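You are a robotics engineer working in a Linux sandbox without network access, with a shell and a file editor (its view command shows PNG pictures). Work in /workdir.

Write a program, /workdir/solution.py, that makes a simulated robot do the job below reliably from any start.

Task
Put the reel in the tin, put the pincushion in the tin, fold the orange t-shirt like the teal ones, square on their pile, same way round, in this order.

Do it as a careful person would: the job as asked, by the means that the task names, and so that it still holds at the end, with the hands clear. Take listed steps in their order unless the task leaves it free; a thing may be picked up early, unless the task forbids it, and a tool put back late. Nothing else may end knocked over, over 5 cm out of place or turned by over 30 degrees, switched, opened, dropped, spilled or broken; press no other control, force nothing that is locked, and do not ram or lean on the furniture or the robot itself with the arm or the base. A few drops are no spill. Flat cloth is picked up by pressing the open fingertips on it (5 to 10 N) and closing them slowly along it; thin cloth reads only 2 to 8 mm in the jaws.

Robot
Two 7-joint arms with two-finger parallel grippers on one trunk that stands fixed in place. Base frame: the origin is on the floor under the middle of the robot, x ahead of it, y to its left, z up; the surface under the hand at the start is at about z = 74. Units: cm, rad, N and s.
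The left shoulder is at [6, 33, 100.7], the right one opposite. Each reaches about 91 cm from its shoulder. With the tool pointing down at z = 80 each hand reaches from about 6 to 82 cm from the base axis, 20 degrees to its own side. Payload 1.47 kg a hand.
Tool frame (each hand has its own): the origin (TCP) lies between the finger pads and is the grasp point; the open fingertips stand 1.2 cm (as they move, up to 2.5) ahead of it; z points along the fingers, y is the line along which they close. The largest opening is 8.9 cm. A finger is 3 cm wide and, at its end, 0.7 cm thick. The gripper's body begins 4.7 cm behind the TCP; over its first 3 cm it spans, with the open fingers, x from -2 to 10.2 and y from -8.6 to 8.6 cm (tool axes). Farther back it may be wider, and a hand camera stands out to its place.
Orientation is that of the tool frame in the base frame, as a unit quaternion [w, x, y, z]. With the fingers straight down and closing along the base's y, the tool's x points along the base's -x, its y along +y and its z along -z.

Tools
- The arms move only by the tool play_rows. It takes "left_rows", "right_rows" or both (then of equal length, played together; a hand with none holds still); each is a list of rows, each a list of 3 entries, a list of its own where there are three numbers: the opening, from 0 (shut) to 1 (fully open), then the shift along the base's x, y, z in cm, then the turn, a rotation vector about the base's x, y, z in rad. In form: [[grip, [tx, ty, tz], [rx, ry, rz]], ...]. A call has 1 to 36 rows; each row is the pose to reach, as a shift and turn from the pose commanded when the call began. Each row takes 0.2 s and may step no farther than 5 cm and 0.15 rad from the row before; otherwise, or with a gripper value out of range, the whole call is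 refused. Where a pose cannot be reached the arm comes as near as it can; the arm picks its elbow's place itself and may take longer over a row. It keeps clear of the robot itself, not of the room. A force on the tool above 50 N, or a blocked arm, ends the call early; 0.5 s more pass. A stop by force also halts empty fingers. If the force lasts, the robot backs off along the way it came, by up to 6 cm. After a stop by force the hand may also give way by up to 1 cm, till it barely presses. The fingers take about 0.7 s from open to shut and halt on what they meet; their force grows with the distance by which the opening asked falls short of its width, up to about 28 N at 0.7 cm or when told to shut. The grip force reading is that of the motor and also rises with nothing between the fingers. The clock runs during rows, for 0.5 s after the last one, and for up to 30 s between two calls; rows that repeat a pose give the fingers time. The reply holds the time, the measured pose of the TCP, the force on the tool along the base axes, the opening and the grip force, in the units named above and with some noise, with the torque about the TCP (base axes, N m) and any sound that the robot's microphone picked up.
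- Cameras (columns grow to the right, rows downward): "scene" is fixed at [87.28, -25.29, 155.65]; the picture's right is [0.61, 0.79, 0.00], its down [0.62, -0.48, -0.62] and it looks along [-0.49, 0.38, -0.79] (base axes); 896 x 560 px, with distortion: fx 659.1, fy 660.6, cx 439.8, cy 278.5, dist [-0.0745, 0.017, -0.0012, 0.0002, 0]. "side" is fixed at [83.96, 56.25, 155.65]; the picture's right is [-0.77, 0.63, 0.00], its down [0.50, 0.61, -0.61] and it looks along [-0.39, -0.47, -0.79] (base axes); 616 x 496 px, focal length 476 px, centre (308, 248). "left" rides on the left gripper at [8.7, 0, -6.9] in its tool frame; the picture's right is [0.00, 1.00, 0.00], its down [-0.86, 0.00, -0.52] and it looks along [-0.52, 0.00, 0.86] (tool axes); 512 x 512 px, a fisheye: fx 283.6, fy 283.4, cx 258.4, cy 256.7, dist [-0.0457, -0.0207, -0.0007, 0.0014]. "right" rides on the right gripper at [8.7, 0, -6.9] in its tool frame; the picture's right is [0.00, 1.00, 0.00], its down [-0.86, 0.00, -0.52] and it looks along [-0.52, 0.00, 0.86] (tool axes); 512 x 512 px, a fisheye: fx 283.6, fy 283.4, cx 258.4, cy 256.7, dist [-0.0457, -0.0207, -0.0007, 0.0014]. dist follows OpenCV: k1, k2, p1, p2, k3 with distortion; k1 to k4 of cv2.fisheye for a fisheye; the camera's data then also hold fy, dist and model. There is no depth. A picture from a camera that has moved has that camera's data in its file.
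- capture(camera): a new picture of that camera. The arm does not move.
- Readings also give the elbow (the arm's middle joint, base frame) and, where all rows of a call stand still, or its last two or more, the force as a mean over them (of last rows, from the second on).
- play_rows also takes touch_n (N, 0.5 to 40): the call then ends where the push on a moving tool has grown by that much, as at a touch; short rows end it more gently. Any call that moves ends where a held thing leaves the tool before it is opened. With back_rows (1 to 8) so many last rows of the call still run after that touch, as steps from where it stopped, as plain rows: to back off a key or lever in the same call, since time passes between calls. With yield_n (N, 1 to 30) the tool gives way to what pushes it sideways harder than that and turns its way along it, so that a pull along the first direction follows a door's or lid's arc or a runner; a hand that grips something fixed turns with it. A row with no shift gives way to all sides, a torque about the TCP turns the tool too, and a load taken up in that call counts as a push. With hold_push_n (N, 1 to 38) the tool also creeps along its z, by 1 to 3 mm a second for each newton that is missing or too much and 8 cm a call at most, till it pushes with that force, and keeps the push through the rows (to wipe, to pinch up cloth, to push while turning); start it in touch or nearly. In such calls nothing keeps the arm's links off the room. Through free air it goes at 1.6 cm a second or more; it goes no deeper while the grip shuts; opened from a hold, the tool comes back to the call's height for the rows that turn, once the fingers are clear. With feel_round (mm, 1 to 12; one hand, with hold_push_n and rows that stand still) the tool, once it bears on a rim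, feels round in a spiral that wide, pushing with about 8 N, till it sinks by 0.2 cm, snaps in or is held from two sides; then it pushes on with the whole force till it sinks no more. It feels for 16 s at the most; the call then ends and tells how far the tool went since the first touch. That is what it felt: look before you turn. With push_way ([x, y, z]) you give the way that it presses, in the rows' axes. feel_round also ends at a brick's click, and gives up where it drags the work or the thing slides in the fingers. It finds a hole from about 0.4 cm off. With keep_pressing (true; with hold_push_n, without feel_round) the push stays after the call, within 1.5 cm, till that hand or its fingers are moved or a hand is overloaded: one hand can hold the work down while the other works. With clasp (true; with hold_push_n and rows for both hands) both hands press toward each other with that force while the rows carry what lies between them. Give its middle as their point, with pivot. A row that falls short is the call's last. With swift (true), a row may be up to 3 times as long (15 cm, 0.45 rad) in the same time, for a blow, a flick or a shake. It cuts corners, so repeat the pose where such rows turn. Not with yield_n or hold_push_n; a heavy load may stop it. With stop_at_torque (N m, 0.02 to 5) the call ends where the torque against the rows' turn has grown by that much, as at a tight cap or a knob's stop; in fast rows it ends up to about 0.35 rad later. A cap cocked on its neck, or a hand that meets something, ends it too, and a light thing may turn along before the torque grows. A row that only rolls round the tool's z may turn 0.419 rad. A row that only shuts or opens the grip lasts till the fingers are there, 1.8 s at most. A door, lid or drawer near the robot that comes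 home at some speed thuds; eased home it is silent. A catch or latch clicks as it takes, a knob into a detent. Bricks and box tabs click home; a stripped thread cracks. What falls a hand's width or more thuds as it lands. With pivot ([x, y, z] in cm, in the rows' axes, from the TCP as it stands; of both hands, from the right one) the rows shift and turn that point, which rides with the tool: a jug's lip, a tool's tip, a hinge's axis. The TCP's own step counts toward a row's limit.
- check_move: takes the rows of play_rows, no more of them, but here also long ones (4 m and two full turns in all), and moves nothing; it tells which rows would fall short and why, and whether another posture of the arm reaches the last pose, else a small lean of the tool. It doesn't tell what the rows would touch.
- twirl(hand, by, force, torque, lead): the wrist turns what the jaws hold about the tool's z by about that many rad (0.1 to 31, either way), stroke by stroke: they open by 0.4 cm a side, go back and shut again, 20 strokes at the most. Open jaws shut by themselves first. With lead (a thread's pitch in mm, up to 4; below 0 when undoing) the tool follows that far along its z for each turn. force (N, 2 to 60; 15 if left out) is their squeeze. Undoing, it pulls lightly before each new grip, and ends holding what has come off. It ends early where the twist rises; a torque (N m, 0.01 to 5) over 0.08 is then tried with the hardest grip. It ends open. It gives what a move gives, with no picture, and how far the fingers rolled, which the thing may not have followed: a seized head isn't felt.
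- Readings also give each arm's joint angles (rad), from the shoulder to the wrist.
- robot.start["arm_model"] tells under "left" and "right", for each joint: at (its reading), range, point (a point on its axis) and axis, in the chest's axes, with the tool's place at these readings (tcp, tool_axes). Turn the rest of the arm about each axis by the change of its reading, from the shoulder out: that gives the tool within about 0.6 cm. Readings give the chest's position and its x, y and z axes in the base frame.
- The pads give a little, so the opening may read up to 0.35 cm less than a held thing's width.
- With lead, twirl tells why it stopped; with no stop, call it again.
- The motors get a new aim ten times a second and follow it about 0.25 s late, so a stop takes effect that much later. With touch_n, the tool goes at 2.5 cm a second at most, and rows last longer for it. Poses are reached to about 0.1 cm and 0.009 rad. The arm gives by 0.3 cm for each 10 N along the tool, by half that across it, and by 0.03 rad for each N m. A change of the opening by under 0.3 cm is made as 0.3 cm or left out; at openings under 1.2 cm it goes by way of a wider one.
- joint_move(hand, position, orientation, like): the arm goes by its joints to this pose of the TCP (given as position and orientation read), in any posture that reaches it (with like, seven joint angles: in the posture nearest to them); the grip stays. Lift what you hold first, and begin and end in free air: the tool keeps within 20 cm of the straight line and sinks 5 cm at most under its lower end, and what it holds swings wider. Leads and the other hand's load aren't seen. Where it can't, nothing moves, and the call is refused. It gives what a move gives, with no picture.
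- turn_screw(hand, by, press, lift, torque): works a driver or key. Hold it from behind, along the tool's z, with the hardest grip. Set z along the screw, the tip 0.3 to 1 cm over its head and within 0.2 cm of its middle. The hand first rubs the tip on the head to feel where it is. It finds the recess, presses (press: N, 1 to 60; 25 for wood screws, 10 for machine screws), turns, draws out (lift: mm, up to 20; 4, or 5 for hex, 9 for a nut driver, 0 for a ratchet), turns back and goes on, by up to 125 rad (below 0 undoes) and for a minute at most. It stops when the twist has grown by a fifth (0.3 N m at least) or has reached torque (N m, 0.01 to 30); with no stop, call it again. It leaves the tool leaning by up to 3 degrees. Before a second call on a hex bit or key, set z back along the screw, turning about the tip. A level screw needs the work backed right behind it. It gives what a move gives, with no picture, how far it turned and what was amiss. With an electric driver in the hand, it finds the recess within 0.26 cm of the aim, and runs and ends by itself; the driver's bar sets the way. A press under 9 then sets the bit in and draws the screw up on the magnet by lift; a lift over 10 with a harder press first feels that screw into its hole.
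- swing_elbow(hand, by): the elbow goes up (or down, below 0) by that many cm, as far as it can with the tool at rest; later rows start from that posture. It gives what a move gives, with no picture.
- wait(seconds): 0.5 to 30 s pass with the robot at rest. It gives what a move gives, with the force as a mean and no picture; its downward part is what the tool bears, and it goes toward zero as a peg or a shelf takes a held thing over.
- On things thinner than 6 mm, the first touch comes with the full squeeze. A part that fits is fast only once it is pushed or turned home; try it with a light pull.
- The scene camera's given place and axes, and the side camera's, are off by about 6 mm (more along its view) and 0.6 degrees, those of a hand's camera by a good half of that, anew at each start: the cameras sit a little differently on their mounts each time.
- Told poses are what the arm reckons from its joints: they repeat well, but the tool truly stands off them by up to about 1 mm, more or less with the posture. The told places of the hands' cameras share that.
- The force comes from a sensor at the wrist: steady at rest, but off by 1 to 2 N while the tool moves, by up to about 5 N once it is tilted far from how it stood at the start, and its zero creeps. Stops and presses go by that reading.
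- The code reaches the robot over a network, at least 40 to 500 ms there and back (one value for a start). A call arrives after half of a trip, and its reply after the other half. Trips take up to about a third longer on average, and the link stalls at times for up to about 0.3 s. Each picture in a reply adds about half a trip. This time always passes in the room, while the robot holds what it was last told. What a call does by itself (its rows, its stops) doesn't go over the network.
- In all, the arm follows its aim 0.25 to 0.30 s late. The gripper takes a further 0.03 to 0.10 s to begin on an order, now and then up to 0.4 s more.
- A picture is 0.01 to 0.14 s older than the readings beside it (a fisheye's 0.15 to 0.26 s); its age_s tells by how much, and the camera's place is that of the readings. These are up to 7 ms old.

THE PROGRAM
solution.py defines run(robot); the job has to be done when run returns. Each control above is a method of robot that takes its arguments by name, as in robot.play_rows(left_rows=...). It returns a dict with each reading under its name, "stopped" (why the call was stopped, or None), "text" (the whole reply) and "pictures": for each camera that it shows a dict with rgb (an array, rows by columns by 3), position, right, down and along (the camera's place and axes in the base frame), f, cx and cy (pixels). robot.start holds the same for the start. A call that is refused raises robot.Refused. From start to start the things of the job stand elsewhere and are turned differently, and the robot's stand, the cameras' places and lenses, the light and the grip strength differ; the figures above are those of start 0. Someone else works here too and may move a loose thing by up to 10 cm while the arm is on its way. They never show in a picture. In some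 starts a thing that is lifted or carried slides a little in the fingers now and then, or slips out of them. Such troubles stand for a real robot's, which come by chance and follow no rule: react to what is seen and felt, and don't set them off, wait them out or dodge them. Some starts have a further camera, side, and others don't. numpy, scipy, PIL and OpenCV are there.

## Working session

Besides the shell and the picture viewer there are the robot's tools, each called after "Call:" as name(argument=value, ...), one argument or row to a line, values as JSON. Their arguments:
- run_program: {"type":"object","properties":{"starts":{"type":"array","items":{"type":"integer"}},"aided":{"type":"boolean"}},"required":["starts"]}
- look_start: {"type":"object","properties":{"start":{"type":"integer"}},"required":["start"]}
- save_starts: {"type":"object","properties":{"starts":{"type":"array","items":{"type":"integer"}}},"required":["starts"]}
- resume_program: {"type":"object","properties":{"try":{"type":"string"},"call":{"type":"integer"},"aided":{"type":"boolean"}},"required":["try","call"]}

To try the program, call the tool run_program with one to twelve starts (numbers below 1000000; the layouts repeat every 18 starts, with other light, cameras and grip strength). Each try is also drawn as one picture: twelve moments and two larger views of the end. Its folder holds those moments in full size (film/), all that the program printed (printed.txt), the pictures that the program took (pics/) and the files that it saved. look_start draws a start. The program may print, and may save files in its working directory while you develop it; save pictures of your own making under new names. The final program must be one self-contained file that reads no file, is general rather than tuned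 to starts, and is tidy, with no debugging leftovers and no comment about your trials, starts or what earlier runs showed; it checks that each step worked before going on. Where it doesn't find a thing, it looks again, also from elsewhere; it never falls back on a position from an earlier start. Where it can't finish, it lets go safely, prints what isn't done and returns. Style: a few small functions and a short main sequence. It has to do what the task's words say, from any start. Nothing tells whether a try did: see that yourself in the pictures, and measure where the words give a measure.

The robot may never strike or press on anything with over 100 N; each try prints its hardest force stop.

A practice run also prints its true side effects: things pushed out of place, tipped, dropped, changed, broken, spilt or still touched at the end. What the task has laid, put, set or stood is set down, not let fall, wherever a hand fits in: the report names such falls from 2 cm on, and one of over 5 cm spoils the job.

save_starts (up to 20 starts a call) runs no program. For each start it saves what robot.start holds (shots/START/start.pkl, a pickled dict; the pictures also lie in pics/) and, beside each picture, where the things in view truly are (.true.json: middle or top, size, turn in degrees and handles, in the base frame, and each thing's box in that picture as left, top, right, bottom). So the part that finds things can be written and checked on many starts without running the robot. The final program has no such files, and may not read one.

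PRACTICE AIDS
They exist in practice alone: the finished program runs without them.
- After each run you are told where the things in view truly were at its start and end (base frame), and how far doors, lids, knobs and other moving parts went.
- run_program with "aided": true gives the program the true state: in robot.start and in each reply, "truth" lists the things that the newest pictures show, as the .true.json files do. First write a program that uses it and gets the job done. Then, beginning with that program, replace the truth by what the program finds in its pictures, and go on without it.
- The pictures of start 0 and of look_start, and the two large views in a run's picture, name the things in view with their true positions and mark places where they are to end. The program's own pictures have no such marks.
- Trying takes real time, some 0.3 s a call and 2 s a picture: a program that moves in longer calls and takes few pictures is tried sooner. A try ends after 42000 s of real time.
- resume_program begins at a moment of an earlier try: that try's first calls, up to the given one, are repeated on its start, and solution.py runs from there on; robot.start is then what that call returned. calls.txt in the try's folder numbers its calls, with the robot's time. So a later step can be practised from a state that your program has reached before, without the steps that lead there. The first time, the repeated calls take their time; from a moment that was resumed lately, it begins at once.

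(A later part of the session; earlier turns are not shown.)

```bash
cd /workdir; cat src/a_motion.py src/b_vision.py
```

```text
"""Put the reel and the pincushion in the tin, then fold the orange t-shirt onto the teal pile.

Lengths are in cm in the base frame; tilts and rolls are in degrees.
"""
import cv2
import numpy as np
from scipy import ndimage
from scipy.optimize import least_squares
from scipy.spatial.transform import Rotation as Rot

HANDS = ('left', 'right')
OTHER = {'left': 'right', 'right': 'left'}
SIDE = {'left': 1, 'right': -1}
SHOULDER = {h: np.array([6., 33. * SIDE[h], 100.7]) for h in HANDS}
UP = np.array([0., 0., 1.])
TABLE = 74.          # height of the table top
OPEN = 8.88          # widest opening of the jaws
TIPS = 2.4           # how far nearly shut fingertips stand ahead of the TCP
REACH = 63.          # farthest that the wrist is taken from the shoulder


class Failed(Exception):
    """A step didn't work."""


# ---------------------------------------------------------------- geometry

def unit(v):
    v = np.asarray(v, float)
    return v / (np.linalg.norm(v) + 1e-12)


def at(p, z):
    return np.array([p[0], p[1], z], float)


def level(v):
    return unit(at(v, 0))


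def across(v):
    """The level direction a quarter turn to the left of v."""
    return level([-v[1], v[0]])


def gap(a, b):
    return float(np.hypot(a[0] - b[0], a[1] - b[1]))


def outward(hand, p):
    return level(at(p, 0) - SHOULDER[hand])


def nearest_hand(*points):
    return min(HANDS, key=lambda h: max(gap(p, SHOULDER[h]) for p in points))


def wrist_axes(hand, p, z):
    """Tool axes for the direction z with the last joint in mid range: camera outside or on top."""
    x = unit(np.cross(z, across(outward(hand, p - 24.7 * z))))
    return np.stack([x, np.cross(z, x), z], 1)


def wrist(hand, p, z):
    """The wrist's place as seen from the shoulder."""
    return p - 24.7 * z - 7.6 * wrist_axes(hand, p, z)[:, 0] - SHOULDER[hand]


def lean(way, tilt):
    return np.sin(np.radians(tilt)) * level(way) - np.cos(np.radians(tilt)) * UP


def least_tilt(hand, p, way, wish=0):
    """The lean toward way that is nearest to wish and leaves the arm neither stretched nor cramped, or None."""
    for tilt in sorted(range(-44, 91, 2), key=lambda t: abs(t - wish)):
        w = wrist(hand, p, lean(way, tilt))
        if 28 < np.linalg.norm(w) < REACH and w @ outward(hand, p) > 22:
            return tilt
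    return None


def rolled(hand, p, z, roll):
    return Rot.from_matrix(wrist_axes(hand, p, z)) * Rot.from_rotvec([0, 0, np.radians(roll)])


def roll_of(hand, p, turn):
    axes = turn.as_matrix()
    x = wrist_axes(hand, p, axes[:, 2]).T @ axes[:, 0]
    return np.degrees(np.arctan2(x[1], x[0]))


def facing(hand, p, tilt=0):
    """Tool orientation at p that leans away from the shoulder by tilt, or as the reach needs it."""
    needed = least_tilt(hand, p, outward(hand, p), tilt)
    if needed is None:
        needed = 60 if gap(p, SHOULDER[hand]) > 50 else -44
    return rolled(hand, p, lean(outward(hand, p), needed), 0)


def squared(hand, p, camera, way, tilt=0):
    """Orientation with the camera on the given side, leaning toward way by tilt or as the reach needs it."""
    needed = least_tilt(hand, p, way, tilt)
    if needed is None:
        return None
    z = lean(way, needed)
    x = Rot.from_rotvec(across(way) * -np.radians(needed)).apply(level(camera))
    return Rot.from_matrix(np.stack([x, np.cross(z, x), z], 1))


def beside(hand, p, closing):
    """The camera's side, away from the shoulder, for jaws that close along the given line."""
    return across(closing) * (1 if across(closing) @ outward(hand, p) >= 0 else -1)


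def upright(hand, p, closing, tilt=0):
    """Orientation with both fingertips level, closing along the given line, leaning only for reach."""
    way = beside(hand, p, closing)
    return squared(hand, p, way, way, tilt)


def in_reach(hand, p, turn):
    """The pose, leant outward about the fingertips if the arm would not reach it otherwise."""
    tips, nudge = p + TIPS * turn.apply(UP), Rot.from_rotvec(across(outward(hand, p)) * -.02)
    for _ in range(50):
        stretch = [np.linalg.norm(wrist(hand, p, t.apply(UP))) for t in (turn, nudge * turn)]
        if stretch[0] < REACH + .5 or stretch[1] > stretch[0]:
            break
        turn = nudge * turn
        p = tips - TIPS * turn.apply(UP)
    return p, turn


def tips_at(p, turn, clearance):
    """The TCP's place when the nearly shut fingertips are so far above the table at p."""
    x, y, z = turn.as_matrix().T
    return at(p, TABLE + clearance + .8 * abs(x[2]) + .7 * abs(y[2])) - TIPS * z


def elbow_up(hand, p, tilt):
    """Joint angles for p with the elbow on top and the tool leaning outward."""
    way = outward(hand, p)
    w = wrist(hand, p, lean(way, tilt))
    upper, fore = 29.77, 35.13
    bend = np.arccos(np.clip((w @ w - upper ** 2 - fore ** 2) / (2 * upper * fore), -1, 1))
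    q2 = np.arctan2(w @ way, w[2]) - np.arctan2(fore * np.sin(bend), upper + fore * np.cos(bend)) - .177
    q4 = bend + .4
    return [-SIDE[hand] * np.arctan2(way[1], way[0]), q2, 0., q4, 0., np.pi - np.radians(tilt) - q2 - q4, 0.]


def between(hand, a, b, t):
    """The pose at the share t of the way from a to b, with lean and roll blended as the arm sees them."""
    def plane(p):
        return np.stack([outward(hand, p), across(outward(hand, p)), UP], 1)

    p = a[0] + (b[0] - a[0]) * t
    za, zb = (plane(pose[0]).T @ pose[1].apply(UP) for pose in (a, b))
    ra, rb = roll_of(hand, a[0], a[1]), roll_of(hand, b[0], b[1])
    return p, rolled(hand, p, plane(p) @ unit(za + (zb - za) * t), ra + (rb - ra) * t), a[2] + (b[2] - a[2]) * t


# ---------------------------------------------------------------- the robot

class Rig:
    """Moves the hands through waypoints (place, orientation, opening in cm); None keeps a value."""

    def __init__(self, robot):
        self.robot = robot
        self.state = dict(robot.start)
        self.jaws = {h: 0. if robot.start[h + '_finger_force'] > 8 else self.opening(h) for h in HANDS}

    def call(self, tool, **arguments):
        reply = getattr(self.robot, tool)(**arguments)
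        self.state.update(reply)
        return reply

    def place(self, hand):
        return np.array(self.state[hand + '_position'], float)

    def turn(self, hand):
        return Rot.from_quat(np.roll(self.state[hand + '_orientation'], -1))

    def opening(self, hand):
        return self.state[hand + '_opening']

    def force(self, hand):
        return np.array(self.state[hand + '_contact_force'], float)

    def picture(self, camera):
        picture = dict(self.call('capture', camera=camera)['pictures'][camera])
        picture['jaws'] = self.opening(camera) if camera in HANDS else None
        return picture

    def unwind(self, hand, p, tilt):
        """Go by the joints to p, with the elbow up and the wrist in mid range."""
        turn = rolled(hand, p, lean(outward(hand, p), tilt), 0)
        self.call('joint_move', hand=hand, position=p.tolist(), orientation=np.roll(turn.as_quat(), 1).tolist(),
                  like=[float(q) for q in elbow_up(hand, p, tilt)])

    def raise_elbow(self, hand):
        """Bring the elbow back on top if it has drifted to a side."""
        way = level(wrist(hand, self.place(hand), self.turn(hand).apply(UP)))
        if abs((np.array(self.state[hand + '_elbow']) - SHOULDER[hand]) @ across(way)) > 8:
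            self.call('swing_elbow', hand=hand, by=10)

    def _rows(self, ways, step, turn):
        now = {h: (self.place(h), self.turn(h), self.jaws[h]) for h in ways}
        poses = {h: [now[h]] for h in ways}
        for k in range(max(map(len, ways.values()))):
            aims, count = {}, 1
            for hand, way in ways.items():
                point = way[k] if k < len(way) else (None, None, None)
                p, aim, jaws = (old if new is None else new for old, new in zip(now[hand], point))
                aims[hand] = (*in_reach(hand, p, aim), jaws)
                count = max(count, *point[3:], int(np.ceil(np.linalg.norm(aims[hand][0] - now[hand][0]) / step)))
            for _ in range(8):
                legs = {h: [now[h]] + [between(h, now[h], aims[h], (i + 1) / count) for i in range(count)] for h in ways}
                widest = max((b[1] * a[1].inv()).magnitude() for leg in legs.values() for a, b in zip(leg, leg[1:]))
                if widest <= turn:
                    break
                count = min(max(count + 1, int(count * widest / turn)), 72)
            for hand in ways:
                poses[hand] += legs[hand][1:]
            now = aims
        return poses

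    def move(self, ways, step=4.8, **options):
        """Play the waypoints of one or both hands; a fourth entry is a leg's least number of rows.

        Returns True if the hands got there without a stop.
        """
        ways = {h: way if isinstance(way, list) else [way] for h, way in ways.items()}
        poses = self._rows(ways, step, .43 if options.get('swift') else .143)
        for first in range(0, max(map(len, poses.values())) - 1, 36):
            rows = {}
            for hand, path in poses.items():
                p0, turn0, _ = path[first]
                part = path[first + 1:first + 37]
                rows[hand + '_rows'] = [[float(np.clip(jaws / OPEN, 0, 1)), (p - p0).tolist(),
                                         (turn * turn0.inv()).as_rotvec().tolist()] for p, turn, jaws in part]
                self.jaws[hand] = part[-1][2]
            if self.call('play_rows', **rows, **options)['stopped']:
                return False
        return all(np.linalg.norm(self.place(h) - poses[h][-1][0]) < 1.5 for h in ways)

    def travel(self, hand, p, turn, jaws=None):
        """Waypoints that take a hand to p over everything on the table."""
        here, safe = self.place(hand), TABLE + 15
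        way = [(at(here, safe), None, None)] if here[2] < safe - 2 and gap(here, p) > 4 else []
        if p[2] < safe - 2 and gap(here, p) > 4:
            way.append((at(p, safe), turn, jaws))
        return way + [(p, turn, jaws)]

    def rest(self, hand):
        """Waypoints that take a hand out of the other's way."""
        p = np.array([37., 36. if hand == 'left' else -44., 120.])
        return self.travel(hand, p, facing(hand, p), OPEN)

    def reach(self, aims):
        """Take hands to their aims (place, orientation, opening); a hand without one, which is empty, makes room."""
        ways = {hand: self.travel(hand, *aim) for hand, aim in aims.items()}
        for hand, aim in aims.items():
            other = OTHER[hand]
            if other not in aims and gap(self.place(other), self.rest(other)[-1][0]) > 5:
                ways[other] = self.rest(other)
                if gap(self.place(other), aim[0]) < 35:
                    ways[hand] = [(None, None, None)] * len(ways[other]) + ways[hand]
        arrived = self.move(ways)
        for hand in ways:
            self.raise_elbow(hand)
        return arrived

# ---------------------------------------------------------------- seeing

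HUES = {'orange': (12, 34, .4), 'red': (-15, 11, .42), 'blue': (205, 245, .33), 'teal': (150, 192, .25),
        'yellow': (36, 70, .25)}     # from, to, least saturation


def project(picture, points):
    """Pixel columns and rows of points, and whether the camera has a free view of them."""
    axes = np.array([picture['right'], picture['down'], picture['along']], 'f4')
    x, y, z = np.moveaxis((points - np.array(picture['position'])).astype('f4') @ axes.T, -1, 0)
    k = picture.get('dist', np.zeros(5))
    if picture.get('model') == 'fisheye':
        r = np.hypot(x, y) + 1e-6
        angle = np.arctan2(r, z)
        scale = angle * np.polyval([*k[3::-1], 1], angle ** 2) / r
        u, v = x * scale, y * scale
        between_fingers = (np.abs(u) < .29) & (v < .5) & ((picture.get('jaws') or 0) > 8.5)
        free = (angle < 1.) & ((v < .06) | between_fingers)
    else:
        u, v = x / np.maximum(z, 1), y / np.maximum(z, 1)
        r2 = np.minimum(u * u + v * v, 2)
        scale = np.polyval([k[4], k[1], k[0], 1], r2)
        u, v, free = u * scale, v * scale, (z > 1) & (r2 < 1.2)
    u, v = u * picture['f'] + picture['cx'], v * picture.get('fy', picture['f']) + picture['cy']
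    height, width = picture['rgb'].shape[:2]
    return u.astype('f4'), v.astype('f4'), free & (u > 1) & (v > 1) & (u < width - 2) & (v < height - 2)


class Map:
    """A picture redrawn to scale on a square of a plane, level unless other axes are given."""

    def __init__(self, picture, middle, half, cell, rows=(1, 0, 0), columns=(0, 1, 0)):
        self.cell, self.axes = cell, np.array([rows, columns], float)
        self.origin = middle - half * self.axes.sum(0)
        size = int(2 * half / cell) + 1
        self.points = self.spot(np.moveaxis(np.indices((size, size)), 0, -1))
        u, v, self.seen = project(picture, self.points)
        self.rgb = cv2.remap(picture['rgb'], u, v, cv2.INTER_LINEAR)
        hsv = cv2.cvtColor(cv2.blur(self.rgb.astype('f4') / 255, (2, 2)), cv2.COLOR_RGB2HSV)
        self.hue, self.saturation, self.value = (hsv[..., 0] + 30) % 360 - 30, hsv[..., 1], hsv[..., 2]

    def spot(self, index):
        return self.origin + np.asarray(index) @ self.axes * self.cell

    def sample(self, image, points):
        index = (points - self.origin) @ self.axes.T / self.cell
        return ndimage.map_coordinates(image.astype('f4'), np.moveaxis(index, -1, 0), order=1)

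    def colour(self, name):
        low, high, strength = HUES[name]
        return (self.hue > low) & (self.hue < high) & (self.saturation > strength) & (self.value > .1) & self.seen

    def morph(self, mask, operation, width):
        size = int(width / self.cell) | 1
        disc = cv2.getStructuringElement(cv2.MORPH_ELLIPSE, (size, size))
        return cv2.morphologyEx(mask.astype('u1'), operation, disc) > 0

    def area(self, mask):
        return mask.sum() * self.cell ** 2

    def blobs(self, mask, least, most=np.inf):
        """The filled patches of a mask with an area in the given range, largest first."""
        labels, _ = ndimage.label(ndimage.binary_fill_holes(mask))
        areas = np.bincount(labels.ravel()) * self.cell ** 2
        return [labels == i for i in np.argsort(-areas) if i and least < areas[i] < most]

    def whole(self, mask):
        """Whether a patch lies entirely within what was seen."""
        rim = ndimage.binary_dilation(mask, iterations=2)
        return self.seen[rim].all() and not (rim[[0, -1]].any() or rim[:, [0, -1]].any())

    def box(self, mask):
        """Middle, long direction, length and width of the smallest rectangle round a patch."""
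        middle, (a, b), angle = cv2.minAreaRect(np.argwhere(mask).astype('f4'))
        angle = np.radians(angle if a >= b else angle + 90)
        return Thing(self.spot(middle), np.array([np.cos(angle), np.sin(angle)]) @ self.axes,
                     (max(a, b) + .5) * self.cell, (min(a, b) + .5) * self.cell)


class Thing:
    """A rectangle on the table."""

    def __init__(self, middle, way, length, width):
        self.middle, self.way, self.length, self.width = middle, way, length, width

    def distance(self, points):
        """How far points lie outside the rectangle (below 0: inside)."""
        offset = points - self.middle
        along = np.abs(offset @ self.way) - self.length / 2
        side = np.abs(offset @ across(self.way)) - self.width / 2
        return np.hypot(np.maximum(along, 0), np.maximum(side, 0)) + np.minimum(np.maximum(along, side), 0)

    def outline(self):
        grid = np.linspace(-.5, .5, 5)
        return np.array([self.middle + a * self.length * self.way + b * self.width * across(self.way)
                         for a in grid for b in grid if .5 in (abs(a), abs(b))])


class Table:
    """The table's near edge: the longest straight step from bright floor to dark top."""

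    def __init__(self, pictures):
        points, darker = [], []
        for picture in pictures:
            view = Map(picture, np.array([50., -15., TABLE]), 80, .5)
            slope = np.stack(np.gradient(cv2.GaussianBlur(np.log(view.value + .03), (0, 0), 1.5)), -1)
            steep = np.linalg.norm(slope, axis=-1)
            strong = ndimage.binary_erosion(view.seen, iterations=5) & (steep > .035) & ~view.morph(
                view.saturation > .4, cv2.MORPH_DILATE, 4)
            points.append(view.points[strong][:, :2])
            darker.append(-slope[strong] / steep[strong][:, None])
        points, darker = np.concatenate(points), np.concatenate(darker)
        best = 0
        for angle in np.radians(np.arange(-65, 65.1, .5)):
            way = np.array([np.cos(angle), np.sin(angle)])
            votes, depths = np.histogram(points[darker @ way > .97] @ way, np.arange(28, 70, .5))
            votes = ndimage.gaussian_filter1d(votes.astype(float), 2)
            if votes.max() > best:
                best, self.inward, self.near = votes.max(), at(way, 0), depths[votes.argmax()] + .25
        if not best:
            raise Failed("the table's edge was not found")
        self.left = across(self.inward)

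    def depth(self, points):
        return points @ self.inward - self.near

    def spot(self, sideways, depth, height=0.):
        return self.left * sideways + self.inward * (self.near + depth) + UP * (TABLE + height)

    def covers(self, points):
        return (self.depth(points) > -2) & (self.depth(points) < 66)


def see_small(view, on_table, colour):
    """The reel (orange, with pale ends) or the pincushion (red, on a pale base)."""
    coloured = view.colour(colour) & on_table
    if colour == 'red':
        found = view.blobs(view.morph(coloured, cv2.MORPH_OPEN, 1.2), 5, 30)
    else:
        least = view.rgb.min(-1)
        pale = (least > 1.35 * np.median(least[on_table & view.seen])) & on_table
        shirt = view.morph(view.morph(coloured, cv2.MORPH_CLOSE, .6), cv2.MORPH_OPEN, 5)
        coloured &= ~view.morph(shirt, cv2.MORPH_DILATE, 1)
        pale &= view.morph(coloured, cv2.MORPH_DILATE, 2)
        found = view.blobs(view.morph(view.morph(coloured | pale, cv2.MORPH_CLOSE, .6), cv2.MORPH_OPEN, 1.6), 5, 30)
        found = [b for b in found if view.area(b & pale) > .35 and view.area(b & coloured) > 2]
        found.sort(key=lambda b: -view.area(b & pale))
    return next((view.box(b) for b in found if view.whole(b)), None)


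def see_tin(view, on_table):
    mask = view.morph(view.colour('blue') & on_table, cv2.MORPH_CLOSE, 1.5)
    found = view.blobs(view.morph(mask, cv2.MORPH_OPEN, .8), 90, 280)
    return next((view.box(b) for b in found if view.whole(b)), None)


def see_pile(view, on_table):
    """The teal pile, with its direction toward the collar."""
    found = view.blobs(view.morph(view.colour('teal') & on_table, cv2.MORPH_OPEN, 2), 250, 800)
    if not found or not view.whole(found[0]):
        return None
    pile = view.box(found[0])
    shade = np.log(view.value + .03)
    marks = np.abs(ndimage.gaussian_filter(shade, .3 / view.cell) - ndimage.gaussian_filter(shade, 1. / view.cell))
    ends = [Thing(pile.middle + sign * 5.5 * pile.way, pile.way, 6, 11).distance(view.points) < 0 for sign in (1, -1)]
    if marks[ends[1]].mean() > marks[ends[0]].mean():
        pile.way = -pile.way
    return pile


def see_shirt(view, on_table):
    """The patch that the orange shirt covers, or None."""
    mask = view.morph(view.colour('orange') & on_table, cv2.MORPH_CLOSE, .8)
    found = view.blobs(view.morph(mask, cv2.MORPH_OPEN, .8), 120)
    return found[0] if found else None


def see_heap(view, on_table):
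    mask = see_shirt(view, on_table)
    return view.box(mask) if mask is not None and view.whole(mask) else None


SEEN_AT = {'reel': 1.6, 'pincushion': 2.2, 'tin': 3.2, 'pile': 4., 'shirt': 1.}    # height of each outline


def see(name, picture, table, near=None):
    """Find a thing in a picture, near a given place or anywhere on the table; None if it isn't there."""
    z = TABLE + SEEN_AT[name]
    if near is None:
        view = Map(picture, at(picture['position'], z), 55, .25)
    else:
        view = Map(picture, at(near, z), 34 if name in ('pile', 'shirt') else 22, .15)
    on_table = table.covers(view.points) & view.seen
    if not on_table.any():
        return None
    if name in ('reel', 'pincushion'):
        return see_small(view, on_table, 'orange' if name == 'reel' else 'red')
    return {'tin': see_tin, 'pile': see_pile, 'shirt': see_heap}[name](view, on_table)
```

```bash
cd /workdir; cat src/c_tin.py src/d_shape.py
```

```text
# ---------------------------------------------------------------- looking round

def overlook(hand, target, height):
    """A pose from which the hand's camera sees the target from about that far above."""
    way = outward(hand, target)
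    for tilt in range(8, 71, 2):
        z, sight = lean(way, tilt), lean(way, tilt - 8)
        eye = at(target, TABLE) - sight * height
        p = eye - 8.7 * wrist_axes(hand, eye, z)[:, 0] + 6.9 * z
        p += way * max(0, 44 - gap(p, SHOULDER[hand]))
        if np.linalg.norm(wrist(hand, p, z)) < REACH:
            break
    return p, rolled(hand, p, z, 0)


class Scene:
    """What is known of the table and where the things were last seen."""

    def __init__(self, rig):
        self.rig, self.last, self.picture = rig, {}, None
        pictures = [dict(rig.state['pictures'][h], jaws=rig.opening(h)) for h in HANDS]
        for hand in HANDS:
            rig.unwind(hand, np.array([48., 27. * SIDE[hand], 108.]), 24)
        pictures = [rig.picture(h) for h in HANDS] + pictures
        self.table = Table(pictures)
        for name in SEEN_AT:
            self.last[name] = next(filter(None, (see(name, p, self.table) for p in pictures)), None)

    def view(self, target, height, hand=None):
        """A picture of the target from above, taken by the given hand or else the nearer one."""
        hand = hand or nearest_hand(target)
        self.rig.reach({hand: overlook(hand, target, height)})
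        self.picture = self.rig.picture(hand)
        return self.picture

    def find(self, name, hand=None):
        """Look closely at a thing where it was last seen; if it isn't there, search the table."""
        height = 40 if name in ('pile', 'shirt') else 30
        hands = [hand] if hand else HANDS
        lookouts = [(h, SHOULDER[h] + far * np.array([np.cos(a), np.sin(a), 0]))
                    for far in (60, 76) for a in (0, -.8, .6) for h in hands if a * SIDE[h] < .5 or h == 'right']
        for lookout in [None] + lookouts:
            if lookout:
                self.last[name] = see(name, self.view(lookout[1], 46, lookout[0]), self.table) or self.last[name]
            for _ in range(3):
                guess = self.last[name]
                if guess is None:
                    break
                self.last[name] = thing = see(name, self.view(guess.middle, height, hand), self.table, guess.middle)
                if thing and gap(thing.middle, guess.middle) < 5:
                    return thing
        raise Failed(f'the {name} was not found')


# ---------------------------------------------------------------- reel and pincushion

WIDTH = {'reel': 3., 'pincushion': 4.2}


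def standing(p, turn, clearance):
    """The TCP's place when the pads' ends are at p and the fingertips clear the table by so much."""
    z = turn.apply(UP)
    return at(p - 1.2 * z, TABLE + clearance - TIPS * z[2] + 1.5 * np.hypot(z[0], z[1]))


def tilt_of(turn):
    return np.degrees(np.arccos(np.clip(-turn.apply(UP)[2], -1, 1)))


def grips(name, thing, hand, picture):
    """Ways to take a thing as (orientation, width), those with free room and little lean first."""
    view = Map(picture, thing.middle, 9, .2)
    clutter = (view.saturation > .35) & (thing.distance(view.points) > .8)
    if name == 'reel':
        ways = [(across(thing.way), 3., 0), (thing.way, 4.4, 12)]
    else:
        ways = [(Rot.from_rotvec(UP * a).apply(across(outward(hand, thing.middle))), 4.2, 5 * abs(a))
                for a in np.linspace(-1.5, 1.5, 9)]
    rated = []
    for closing, width, dislike in ways:
        turn = upright(hand, at(thing.middle, TABLE + 6), closing)
        if turn is not None:
            fingers = Thing(thing.middle, closing, width + 5, 3.6).distance(view.points) < 0
            rated.append((dislike + tilt_of(turn) + 8 * view.area(clutter & fingers), turn, width))
    return [r[1:] for r in sorted(rated, key=lambda r: r[0])]


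def holds(rig, hand, width):
    return abs(rig.opening(hand) - width) < 1.6


def pick(rig, scene, name, hand):
    """Take the reel or the pincushion; returns its width in the jaws and the tool's lean, or None."""
    thing = scene.find(name, hand)
    ways = grips(name, thing, hand, rig.picture(hand))
    if not ways:
        return None
    turn, width = ways[0]
    p = standing(thing.middle, turn, .4)
    rig.reach({hand: (p + 7 * UP, turn, width + 2.2)})
    again = see(name, rig.picture(hand), scene.table, thing.middle)
    if again and gap(again.middle, thing.middle) > 1.5:
        scene.last[name] = again
        return None
    rig.move({hand: (p, turn, None)}, step=2, touch_n=6)
    if rig.place(hand)[2] < p[2] + .8:
        rig.move({hand: (None, None, 0, 2)})
    if rig.jaws[hand] or not holds(rig, hand, width):
        rig.move({hand: [(None, None, width + 2.2), (p + 10 * UP, None, None)]})
        return None
    rig.move({hand: (p + 10 * UP, None, None)}, step=2.5)
    return width, tilt_of(turn)


def set_down(rig, hand, spot, turn, floor, width):
    """Lower what the hand holds until it stands on the floor at spot, let go and rise."""
    p = standing(spot, turn, floor + .4)
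    rig.reach({hand: (p + 8 * UP, turn)})
    if holds(rig, hand, width):
        rig.move({hand: (p + 3.5 * UP, turn, None)}, step=2.5)
        rig.move({hand: (p - .3 * UP, turn, None)}, step=1, touch_n=3)
        rig.move({hand: [(None, None, width + 1.4, 3), (p + 10 * UP, None, None)]}, step=2.5)
    rig.move({hand: (None, None, OPEN)})


def free_spot(scene, hand):
    """A clear place on the table that both hands reach, for passing a thing on."""
    spots = np.array([scene.table.spot(s, d) for s in range(-50, 51, 2) for d in range(6, 30, 2)])
    room = np.min([t.distance(spots) for t in scene.last.values() if t], axis=0)
    far = [max(gap(p, SHOULDER[OTHER[hand]]), gap(p, SHOULDER[hand])) for p in spots]
    return spots[np.argmin(far + 10 * np.maximum(7 - room, 0))]


def slot(scene, name, tin):
    """The place in the tin for a thing: in the half that the other thing leaves free."""
    other = scene.last['reel' if name == 'pincushion' else 'pincushion']
    inside = other and tin.distance(other.middle) < 0
    halves = [tin.middle + sign * 2.9 * tin.way for sign in (1, -1)]
    return max(halves, key=lambda p: gap(p, other.middle) if inside else -np.linalg.norm(p[:2]))


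def put_in_tin(rig, scene, name):
    for _ in range(8):
        tin = scene.find('tin')
        thing = scene.find(name)
        if tin.distance(thing.middle) < -1:
            return
        hand = nearest_hand(thing.middle, tin.middle)
        passing = max(gap(t.middle, SHOULDER[hand]) for t in (thing, tin)) > 78
        hand = nearest_hand(thing.middle) if passing else hand
        passing = passing and hand != nearest_hand(tin.middle)
        held = pick(rig, scene, name, hand)
        if not held:
            rig.move({hand: (None, None, OPEN)})
            continue
        width, tilt = held
        if passing:
            spot = free_spot(scene, hand)
            closings, floor = [across(outward(hand, spot))], 0
        else:
            tin = scene.find('tin', hand)
            spot, closings, floor = slot(scene, name, tin), [across(tin.way), tin.way], .4
        turns = [upright(hand, at(spot, TABLE + 8), c, tilt) for c in closings]
        turn = min((t for t in turns if t is not None), key=lambda t: tilt_of(t) // 12)
        set_down(rig, hand, spot, turn, floor, width)
        scene.last[name] = Thing(spot, tin.way, 4, 4)
    raise Failed(f'the {name} could not be put in the tin')


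# ---------------------------------------------------------------- the shirt's shape and the room it needs

# half of the flat shirt's outline: how far from the hem, how far from the middle line
HALF = np.array([(0, 16), (25.5, 16), (23, 19.2), (30, 25.5), (38.5, 14.5), (43, 7), (41, 4), (40.5, 0)])
LANE = np.array([(-1, 16), (21, 16), (23, 19.2), (30, 25.5), (50, 25.5), (50, 0)])    # what it sweeps when laid
HEM_DEPTH = 40.     # how far from the table's edge the hem lies for folding


class Frame:
    """The shirt's place: the middle of its hem and the direction to its collar."""

    def __init__(self, hem, way):
        self.hem, self.way, self.left = at(hem, TABLE), level(way), across(way)

    def spot(self, along, side):
        return self.hem + along * self.way + side * self.left

    def local(self, points):
        return (points - self.hem) @ np.array([self.way, self.left]).T


def outside(half, points):
    """How far points (along, side) lie outside the outline that has the given half."""
    outline = np.concatenate([half, half[::-1] * (1, -1)]).astype('f4')
    return -np.array([cv2.pointPolygonTest(outline, (float(a), float(b)), True) for a, b in points])


def fit(half, rim, frame):
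    """The frame near the given one in which the outline fits the rim's points best."""
    pivot = frame.spot(20, 0)

    def moved(x):
        way = Rot.from_rotvec(UP * x[2] / 20).apply(frame.way)
        return Frame(pivot + at(x, 0) - 20 * way, way)

    x = np.ones(3) * .1
    for scale in (2., .5):
        x = least_squares(lambda x: outside(half, moved(x - 10).local(rim)), x + 10, loss='cauchy', f_scale=scale,
                          diff_step=.01, max_nfev=15).x - 10
    return moved(x)


def look_at_shirt(scene, target, hand=None, height=48, lift=.4):
    """Points of the cloth that lies on the table, and of its free rim."""
    view = Map(scene.view(target, height, hand), at(target, TABLE + lift), 44, .2)
    depth = scene.table.depth(view.points)
    mask = see_shirt(view, (depth > -3) & (depth < 66) & (scene.last['tin'].distance(view.points) > 0))
    if mask is None:
        raise Failed('the shirt is not where it was laid')
    rim = mask & ~ndimage.binary_erosion(mask) & ndimage.binary_erosion(view.seen, iterations=3) & (depth > 1)
    return view.points[mask], view.points[rim][::3]


def room(frame, thing):
    return outside(LANE, frame.local(thing.outline())).min()


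def radius(p):
    return min(gap(p, SHOULDER[hand]) for hand in HANDS)


def choose_lane(scene):
    """The frame for folding, hem away from the robot: clear of the pile, in reach, and if possible clear of the tin."""
    table, tin, pile = scene.table, scene.last['tin'], scene.last['pile']

    def cost(frame):
        far = max(radius(frame.spot(2, side)) for side in (-13, 0, 13))
        laying = max(gap(frame.spot(20, -22 * SIDE[hand]), SHOULDER[hand]) for hand in HANDS)
        return (9 * max(2 - room(frame, pile), 0) + 3 * max(far - 82, 0) + 3 * max(laying - 84, 0) + .1 * far
                + (room(frame, tin) < 1.5) * (3 + .3 * gap(frame.hem, pile.middle)))

    ends = sorted(thing.middle @ table.left for thing in (tin, pile))
    return min((Frame(table.spot(s, HEM_DEPTH), -table.inward) for s in np.arange(ends[0] + 15, ends[0] + 50)), key=cost)


def slide_tin(rig, scene, goal):
    """Take the tin by its rim and slide it to the goal."""
    tin = scene.find('tin')
    hand, shift = nearest_hand(tin.middle, goal), at(goal - tin.middle, 0)
    walls = [(tin.middle + sign * (size / 2 - .4) * normal, normal, dislike) for sign in (1, -1)
             for normal, size, dislike in ((across(tin.way), tin.width, 0), (tin.way, tin.length, 25))]
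    rated = []
    for p, normal, dislike in walls:
        turn = upright(hand, at(max(p, p + shift, key=lambda p: gap(p, SHOULDER[hand])), TABLE + 8), normal)
        if turn is not None:
            rated.append((dislike + tilt_of(turn), tips_at(p, turn, 1.5), turn))
    if not rated:
        return
    _, p, turn = min(rated, key=lambda r: r[0])
    rig.reach({hand: (p + 7 * UP, turn, 2.6)})
    rig.move({hand: (p + 3 * UP, None, None)})
    rig.move({hand: (p, None, None)}, step=1.5, touch_n=6)
    if rig.place(hand)[2] < p[2] + .8:
        rig.move({hand: [(None, None, 0), (p + shift, None, None), (None, None, 2.6)]}, step=1.5)
    rig.move({hand: (rig.place(hand) + 8 * UP, None, None)}, step=2.5)


def clear_lane(rig, scene, frame):
    """Slide the tin out of the shirt's way if it is in it."""
    for _ in range(3):
        tin = scene.find('tin')
        if room(frame, tin) > 1:
            return
        shifts = [scene.table.left * s + scene.table.inward * d for s in range(0, 25, 2) for d in range(0, 17, 2)]
        free = [s for s in shifts if room(frame, Thing(tin.middle + s, tin.way, tin.length, tin.width)) > 2.5]
        slide_tin(rig, scene, tin.middle + min(free, key=lambda s: np.linalg.norm(s) + max(radius(tin.middle + s) - 72, 0)))
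```

```bash
cd /workdir; cat src/e_air.py src/f_fold.py src/dbg.py; cat build.sh which.py
```

```text
# ---------------------------------------------------------------- opening the shirt in the air

HANG = np.array([70., 16., 145.])     # where the left hand holds the shirt up


def has_cloth(rig, hand):
    return rig.opening(hand) > .1


def find_flap(scene):
    """The broad flap that sticks out farthest from the heap: its middle and the way it points."""
    heap = scene.find('shirt')
    view = Map(scene.picture, at(heap.middle, TABLE + 1), 36, .2)
    mask = see_shirt(view, scene.table.covers(view.points))
    cloth, blunt = view.points[mask], view.points[view.morph(mask, cv2.MORPH_OPEN, 5)]
    tip = blunt[np.linalg.norm(blunt - cloth.mean(0), axis=1).argmax()]
    flap = cloth[np.linalg.norm(cloth - tip, axis=1) < 6].mean(0)
    way = level(unit(tip - flap) + unit(tip - cloth.mean(0)))
    return flap + .3 * way, way


def astride(hand, p, camera):
    """Orientation with level fingertips at p and the camera on the given side, or None if out of reach."""
    return squared(hand, at(p, TABLE + 6), camera, beside(hand, p, across(camera)))


def take_flap(rig, hand, p, turn):
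    low = tips_at(p, turn, .3 - .3 * abs(turn.apply([1, 0, 0])[2]))
    rig.reach({hand: (low + 6 * UP, turn, 5.8)})
    rig.move({hand: [(low, None, None, 3), (None, None, 0)]})
    return has_cloth(rig, hand)


def carrying(hand, p, clearance, camera, tilt=0):
    """A waypoint with the fingertips so far above p and the camera on the given side."""
    way = outward(hand, p)
    for back in range(40):
        turn = squared(hand, at(p - back * way, TABLE + clearance + TIPS), camera, way, tilt)
        if turn is not None:
            return tips_at(p - back * way, turn, clearance), turn, None
    raise Failed('a place is out of reach')


def rise(rig, hand):
    """A waypoint that lifts the shirt off the table."""
    here = rig.place(hand)
    return carrying(hand, here - 6 * outward(hand, here), 42, rig.turn(hand).apply([1, 0, 0]) + 1e-3 * outward(hand, here))


def pass_flap(rig, scene, frame):
    """Lay the flap that the right hand holds within the left hand's reach; returns its place."""
    inward, spot = scene.table.inward, frame.spot(HEM_DEPTH - 7, 0)
    rig.move({'right': [rise(rig, 'right'), carrying('right', spot + 30 * inward, 44, inward),
                        carrying('right', spot + 5 * inward, 8, inward), carrying('right', spot, .5, inward),
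                        (None, None, 5.), carrying('right', spot, 9, inward)]})
    return spot


def side_look(target, z, back, jaws=OPEN):
    """The right hand's nearly level pose at height z that points at the target from so far away."""
    p = at(target - back * outward('right', target), z)
    return p, facing('right', p, 75), jaws


def hanging(picture, top):
    """The hanging shirt's outline on the upright plane under top that faces the camera."""
    view = Map(picture, top - 42 * UP, 24, .15, rows=-UP, columns=across(top - picture['position']))
    found = view.blobs(view.morph(view.colour('orange'), cv2.MORPH_OPEN, .5), 4)
    return view, found[0] if found else None


def lowest_tip(rig, top):
    """The lowest point of the shirt that hangs from top, from two looks of the right hand."""
    picture = rig.picture('right')
    view, mask = hanging(picture, top)
    if mask is None:
        return None
    cloth = view.points[mask]
    tip = cloth[cloth[:, 2] < cloth[:, 2].min() + .5].mean(0)
    ray = unit(tip - picture['position'])
    rig.move({'right': side_look(tip, tip[2] + 7, 16)})
    picture = rig.picture('right')
    view, mask = hanging(picture, top)
    if mask is None:
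        return None
    eye, normal = np.array(picture['position']), np.cross(*view.axes)
    line = tip + np.arange(-13, 12, .1)[:, None] * ray
    shadows = eye + (line - eye) * (((top - eye) @ normal) / ((line - eye) @ normal))[:, None]
    inside = np.max([view.sample(mask, shadows + d * view.axes[1]) for d in (-.5, 0, .5)], axis=0) > .5
    return line[inside.argmax()] if inside.any() else None


def hang(rig, camera):
    """Hold the shirt up in front of the right hand's camera; returns where it hangs from."""
    turn = squared('left', HANG, camera, outward('left', HANG))
    first = rise(rig, 'left') if rig.place('left')[2] < 100 else (None, None, None)
    rig.move({'left': [first, (HANG, turn, None)], 'right': [(None, None, OPEN), side_look(HANG, 100, 23)]})
    return HANG + 2 * turn.apply(UP)


def take_tip(rig, tip):
    """Grip a hanging tip with the right hand."""
    rig.move({'right': [side_look(tip, tip[2] + 3, 6, 5.), side_look(tip, tip[2] + 1.5, -.3, 5.), (None, None, 0)]}, step=4)
    return has_cloth(rig, 'right')


def spread(table, frame, span, cameras, path):
    """Waypoints for both hands, span apart across the frame, from (depth, clearance) pairs."""
    return {hand: [carrying(hand, table.spot(frame.hem @ table.left + SIDE[hand] * span / 2, depth), clearance, cameras[hand])
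                   for depth, clearance in path] for hand in HANDS}


def deepest(table, frame, span, clearance):
    """How far onto the table both hands reach, span apart and at that height."""
    for depth in np.arange(HEM_DEPTH, 0, -1):
        spots = {h: table.spot(frame.hem @ table.left + SIDE[h] * span / 2, depth, clearance + TIPS) for h in HANDS}
        if all(least_tilt(h, p, outward(h, p)) is not None for h, p in spots.items()):
            return depth
    raise Failed('the two hands do not reach the table together')

# ---------------------------------------------------------------- folding

def pinch(rig, aims, width):
    """Gather cloth with one or both hands; aims gives each a place, an orientation and the side of the finger that stays."""
    low = {hand: tips_at(p, turn, -.05) for hand, (p, turn, _) in aims.items()}
    start = {hand: low[hand] - aims[hand][2] * width / 2 for hand in aims}
    rig.reach({hand: (start[hand] + 5 * UP, aims[hand][1], width) for hand in aims})
    free = {hand: rig.force(hand)[2] for hand in aims}
    rig.move({hand: (start[hand], None, None, 3) for hand in aims})
    closing = {}
    for hand in aims:
        z = rig.place(hand)[2] - np.clip((7 - rig.force(hand)[2] + free[hand]) / 22, -.6, .4)
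        closing[hand] = [(at(start[hand], z), None, None), (at(low[hand], z), None, 0, 3)]
    rig.move(closing)
    return all(has_cloth(rig, hand) for hand in aims)


def arc(start, end, turn_at, height):
    """Waypoints that turn a flap over from start to end; turn_at gives the orientation for a place and a share."""
    way = []
    for angle in np.radians([35, 70, 105, 140, 180]):
        share = (1 - np.cos(angle)) / 2
        p, clearance = start + (end - start) * share, .36 * gap(start, end) * np.sin(angle) + share * height
        turn = turn_at(at(p, TABLE + clearance + TIPS), share)
        way.append((tips_at(p, turn, clearance), turn, None))
    return way


def hem_corners(cloth, frame):
    """The corners of the cloth's end that is farthest from the collar, for the left and the right hand."""
    along, side = frame.local(cloth).T
    end = along < along.min() + 8
    return {hand: cloth[end][(-along[end] - SIDE[hand] * side[end]).argmax()] for hand in HANDS}

import json, time, pickle
LOG = open('log.txt', 'w'); T0 = time.time()
def log(*a): print(*a, file=LOG, flush=True)
_call = Rig.call
def _logged(self, tool, **a):
    import sys
    r = _call(self, tool, **a); self.n = getattr(self, 'n', 0) + 1; L = self.state
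    f = sys._getframe(1); who = []
    while f and len(who) < 3 and f.f_code.co_name != '<module>':
        if f.f_code.co_name not in ('move', 'picture', 'reach', 'view'): who.append(f'{f.f_code.co_name}:{f.f_lineno}')
        f = f.f_back
    if tool == 'capture':
        p = r['pictures'][a['camera']]
        meta = {k: (v.tolist() if hasattr(v, 'tolist') else v) for k, v in p.items() if k != 'rgb'}
        meta['jaws'] = L.get(a['camera'] + '_opening'); meta['who'] = who; meta['truth'] = shirt_truth(self)
        name = f"c{self.n:03d}_{a['camera']}"
        json.dump(meta, open(name + '.json', 'w')); cv2.imwrite(name + '.png', p['rgb'][..., ::-1])
        T = meta['truth']
        log(f'#{self.n} pic', name, who[:2], json.dumps([T['own_corners'], T['neck'], T['lies_open'], T['top_z']]) if T and who[-1][:3] not in ('put', 'fin', '__i', 'pic') else '')
    else:
        hs = [h for h in HANDS if h + '_rows' in a or a.get('hand') == h]
        log(f'#{self.n}', tool[:5], len(a.get('left_rows') or a.get('right_rows') or []), who[:2], 't=%.1f r=%d' % (L['clock'], time.time() - T0),
            *[f"{h[0].upper()}{np.round(self.place(h),1).tolist()} F{np.round(self.force(h),1).tolist()} o={self.opening(h)} e={L[h+'_elbow'][1]:.0f} q={np.round(L[h+'_joint angles'],1).tolist()}".replace(', ', ',') for h in hs])
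        extra = [l for l in r['text'].split('\n') if not l.startswith(('left_', 'right_', 'clock', 'chest', 'left joints', 'right joints'))]
        if extra: log('   TEXT', extra)
    return r
Rig.call = _logged
def shirt_truth(rig):
    for t in rig.state.get('truth') or []:
        if t['name'] == 'orange t-shirt': return t
#!/bin/bash
# build.sh exp  -> experiment build with logging
cd /workdir
if [ "$1" = exp ]; then cat src/[a-y]_*.py src/dbg.py which.py exp.py > solution.py
elif [ "$1" = dbg ]; then cat src/[a-z]_*.py src/dbg.py > solution.py
else cat src/[a-z]_*.py > solution.py; fi
python3 -c "import ast;ast.parse(open('/workdir/solution.py').read())"
WHICH={(39.74, 23.71, 108.97): 0, (37.83, 26.69, 106.56): 1, (46.1, -4.05, 97.48): 2, (38.13, 52.19, 110.51): 3, (46.26, -1.21, 103.63): 4, (37.47, 27.2, 110.48): 5, (41.91, 19.74, 101.53): 6, (49.62, 30.4, 101.66): 7, (41.04, 49.24, 108.72): 8, (43.5, 15.67, 105.31): 9, (48.36, 41.55, 102.19): 10, (45.52, -8.29, 99.76): 11, (40.27, 22.82, 105.77): 12, (38.64, 42.9, 105.39): 13, (41.6, 48.78, 105.79): 14, (38.33, 25.85, 105.91): 15, (44.21, 13.63, 106.52): 16, (44.2, 29.98, 104.23): 17}
def which(robot): return min(WHICH.items(), key=lambda kv: np.linalg.norm(np.array(kv[0])-robot.start["left_position"]))[1]
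```

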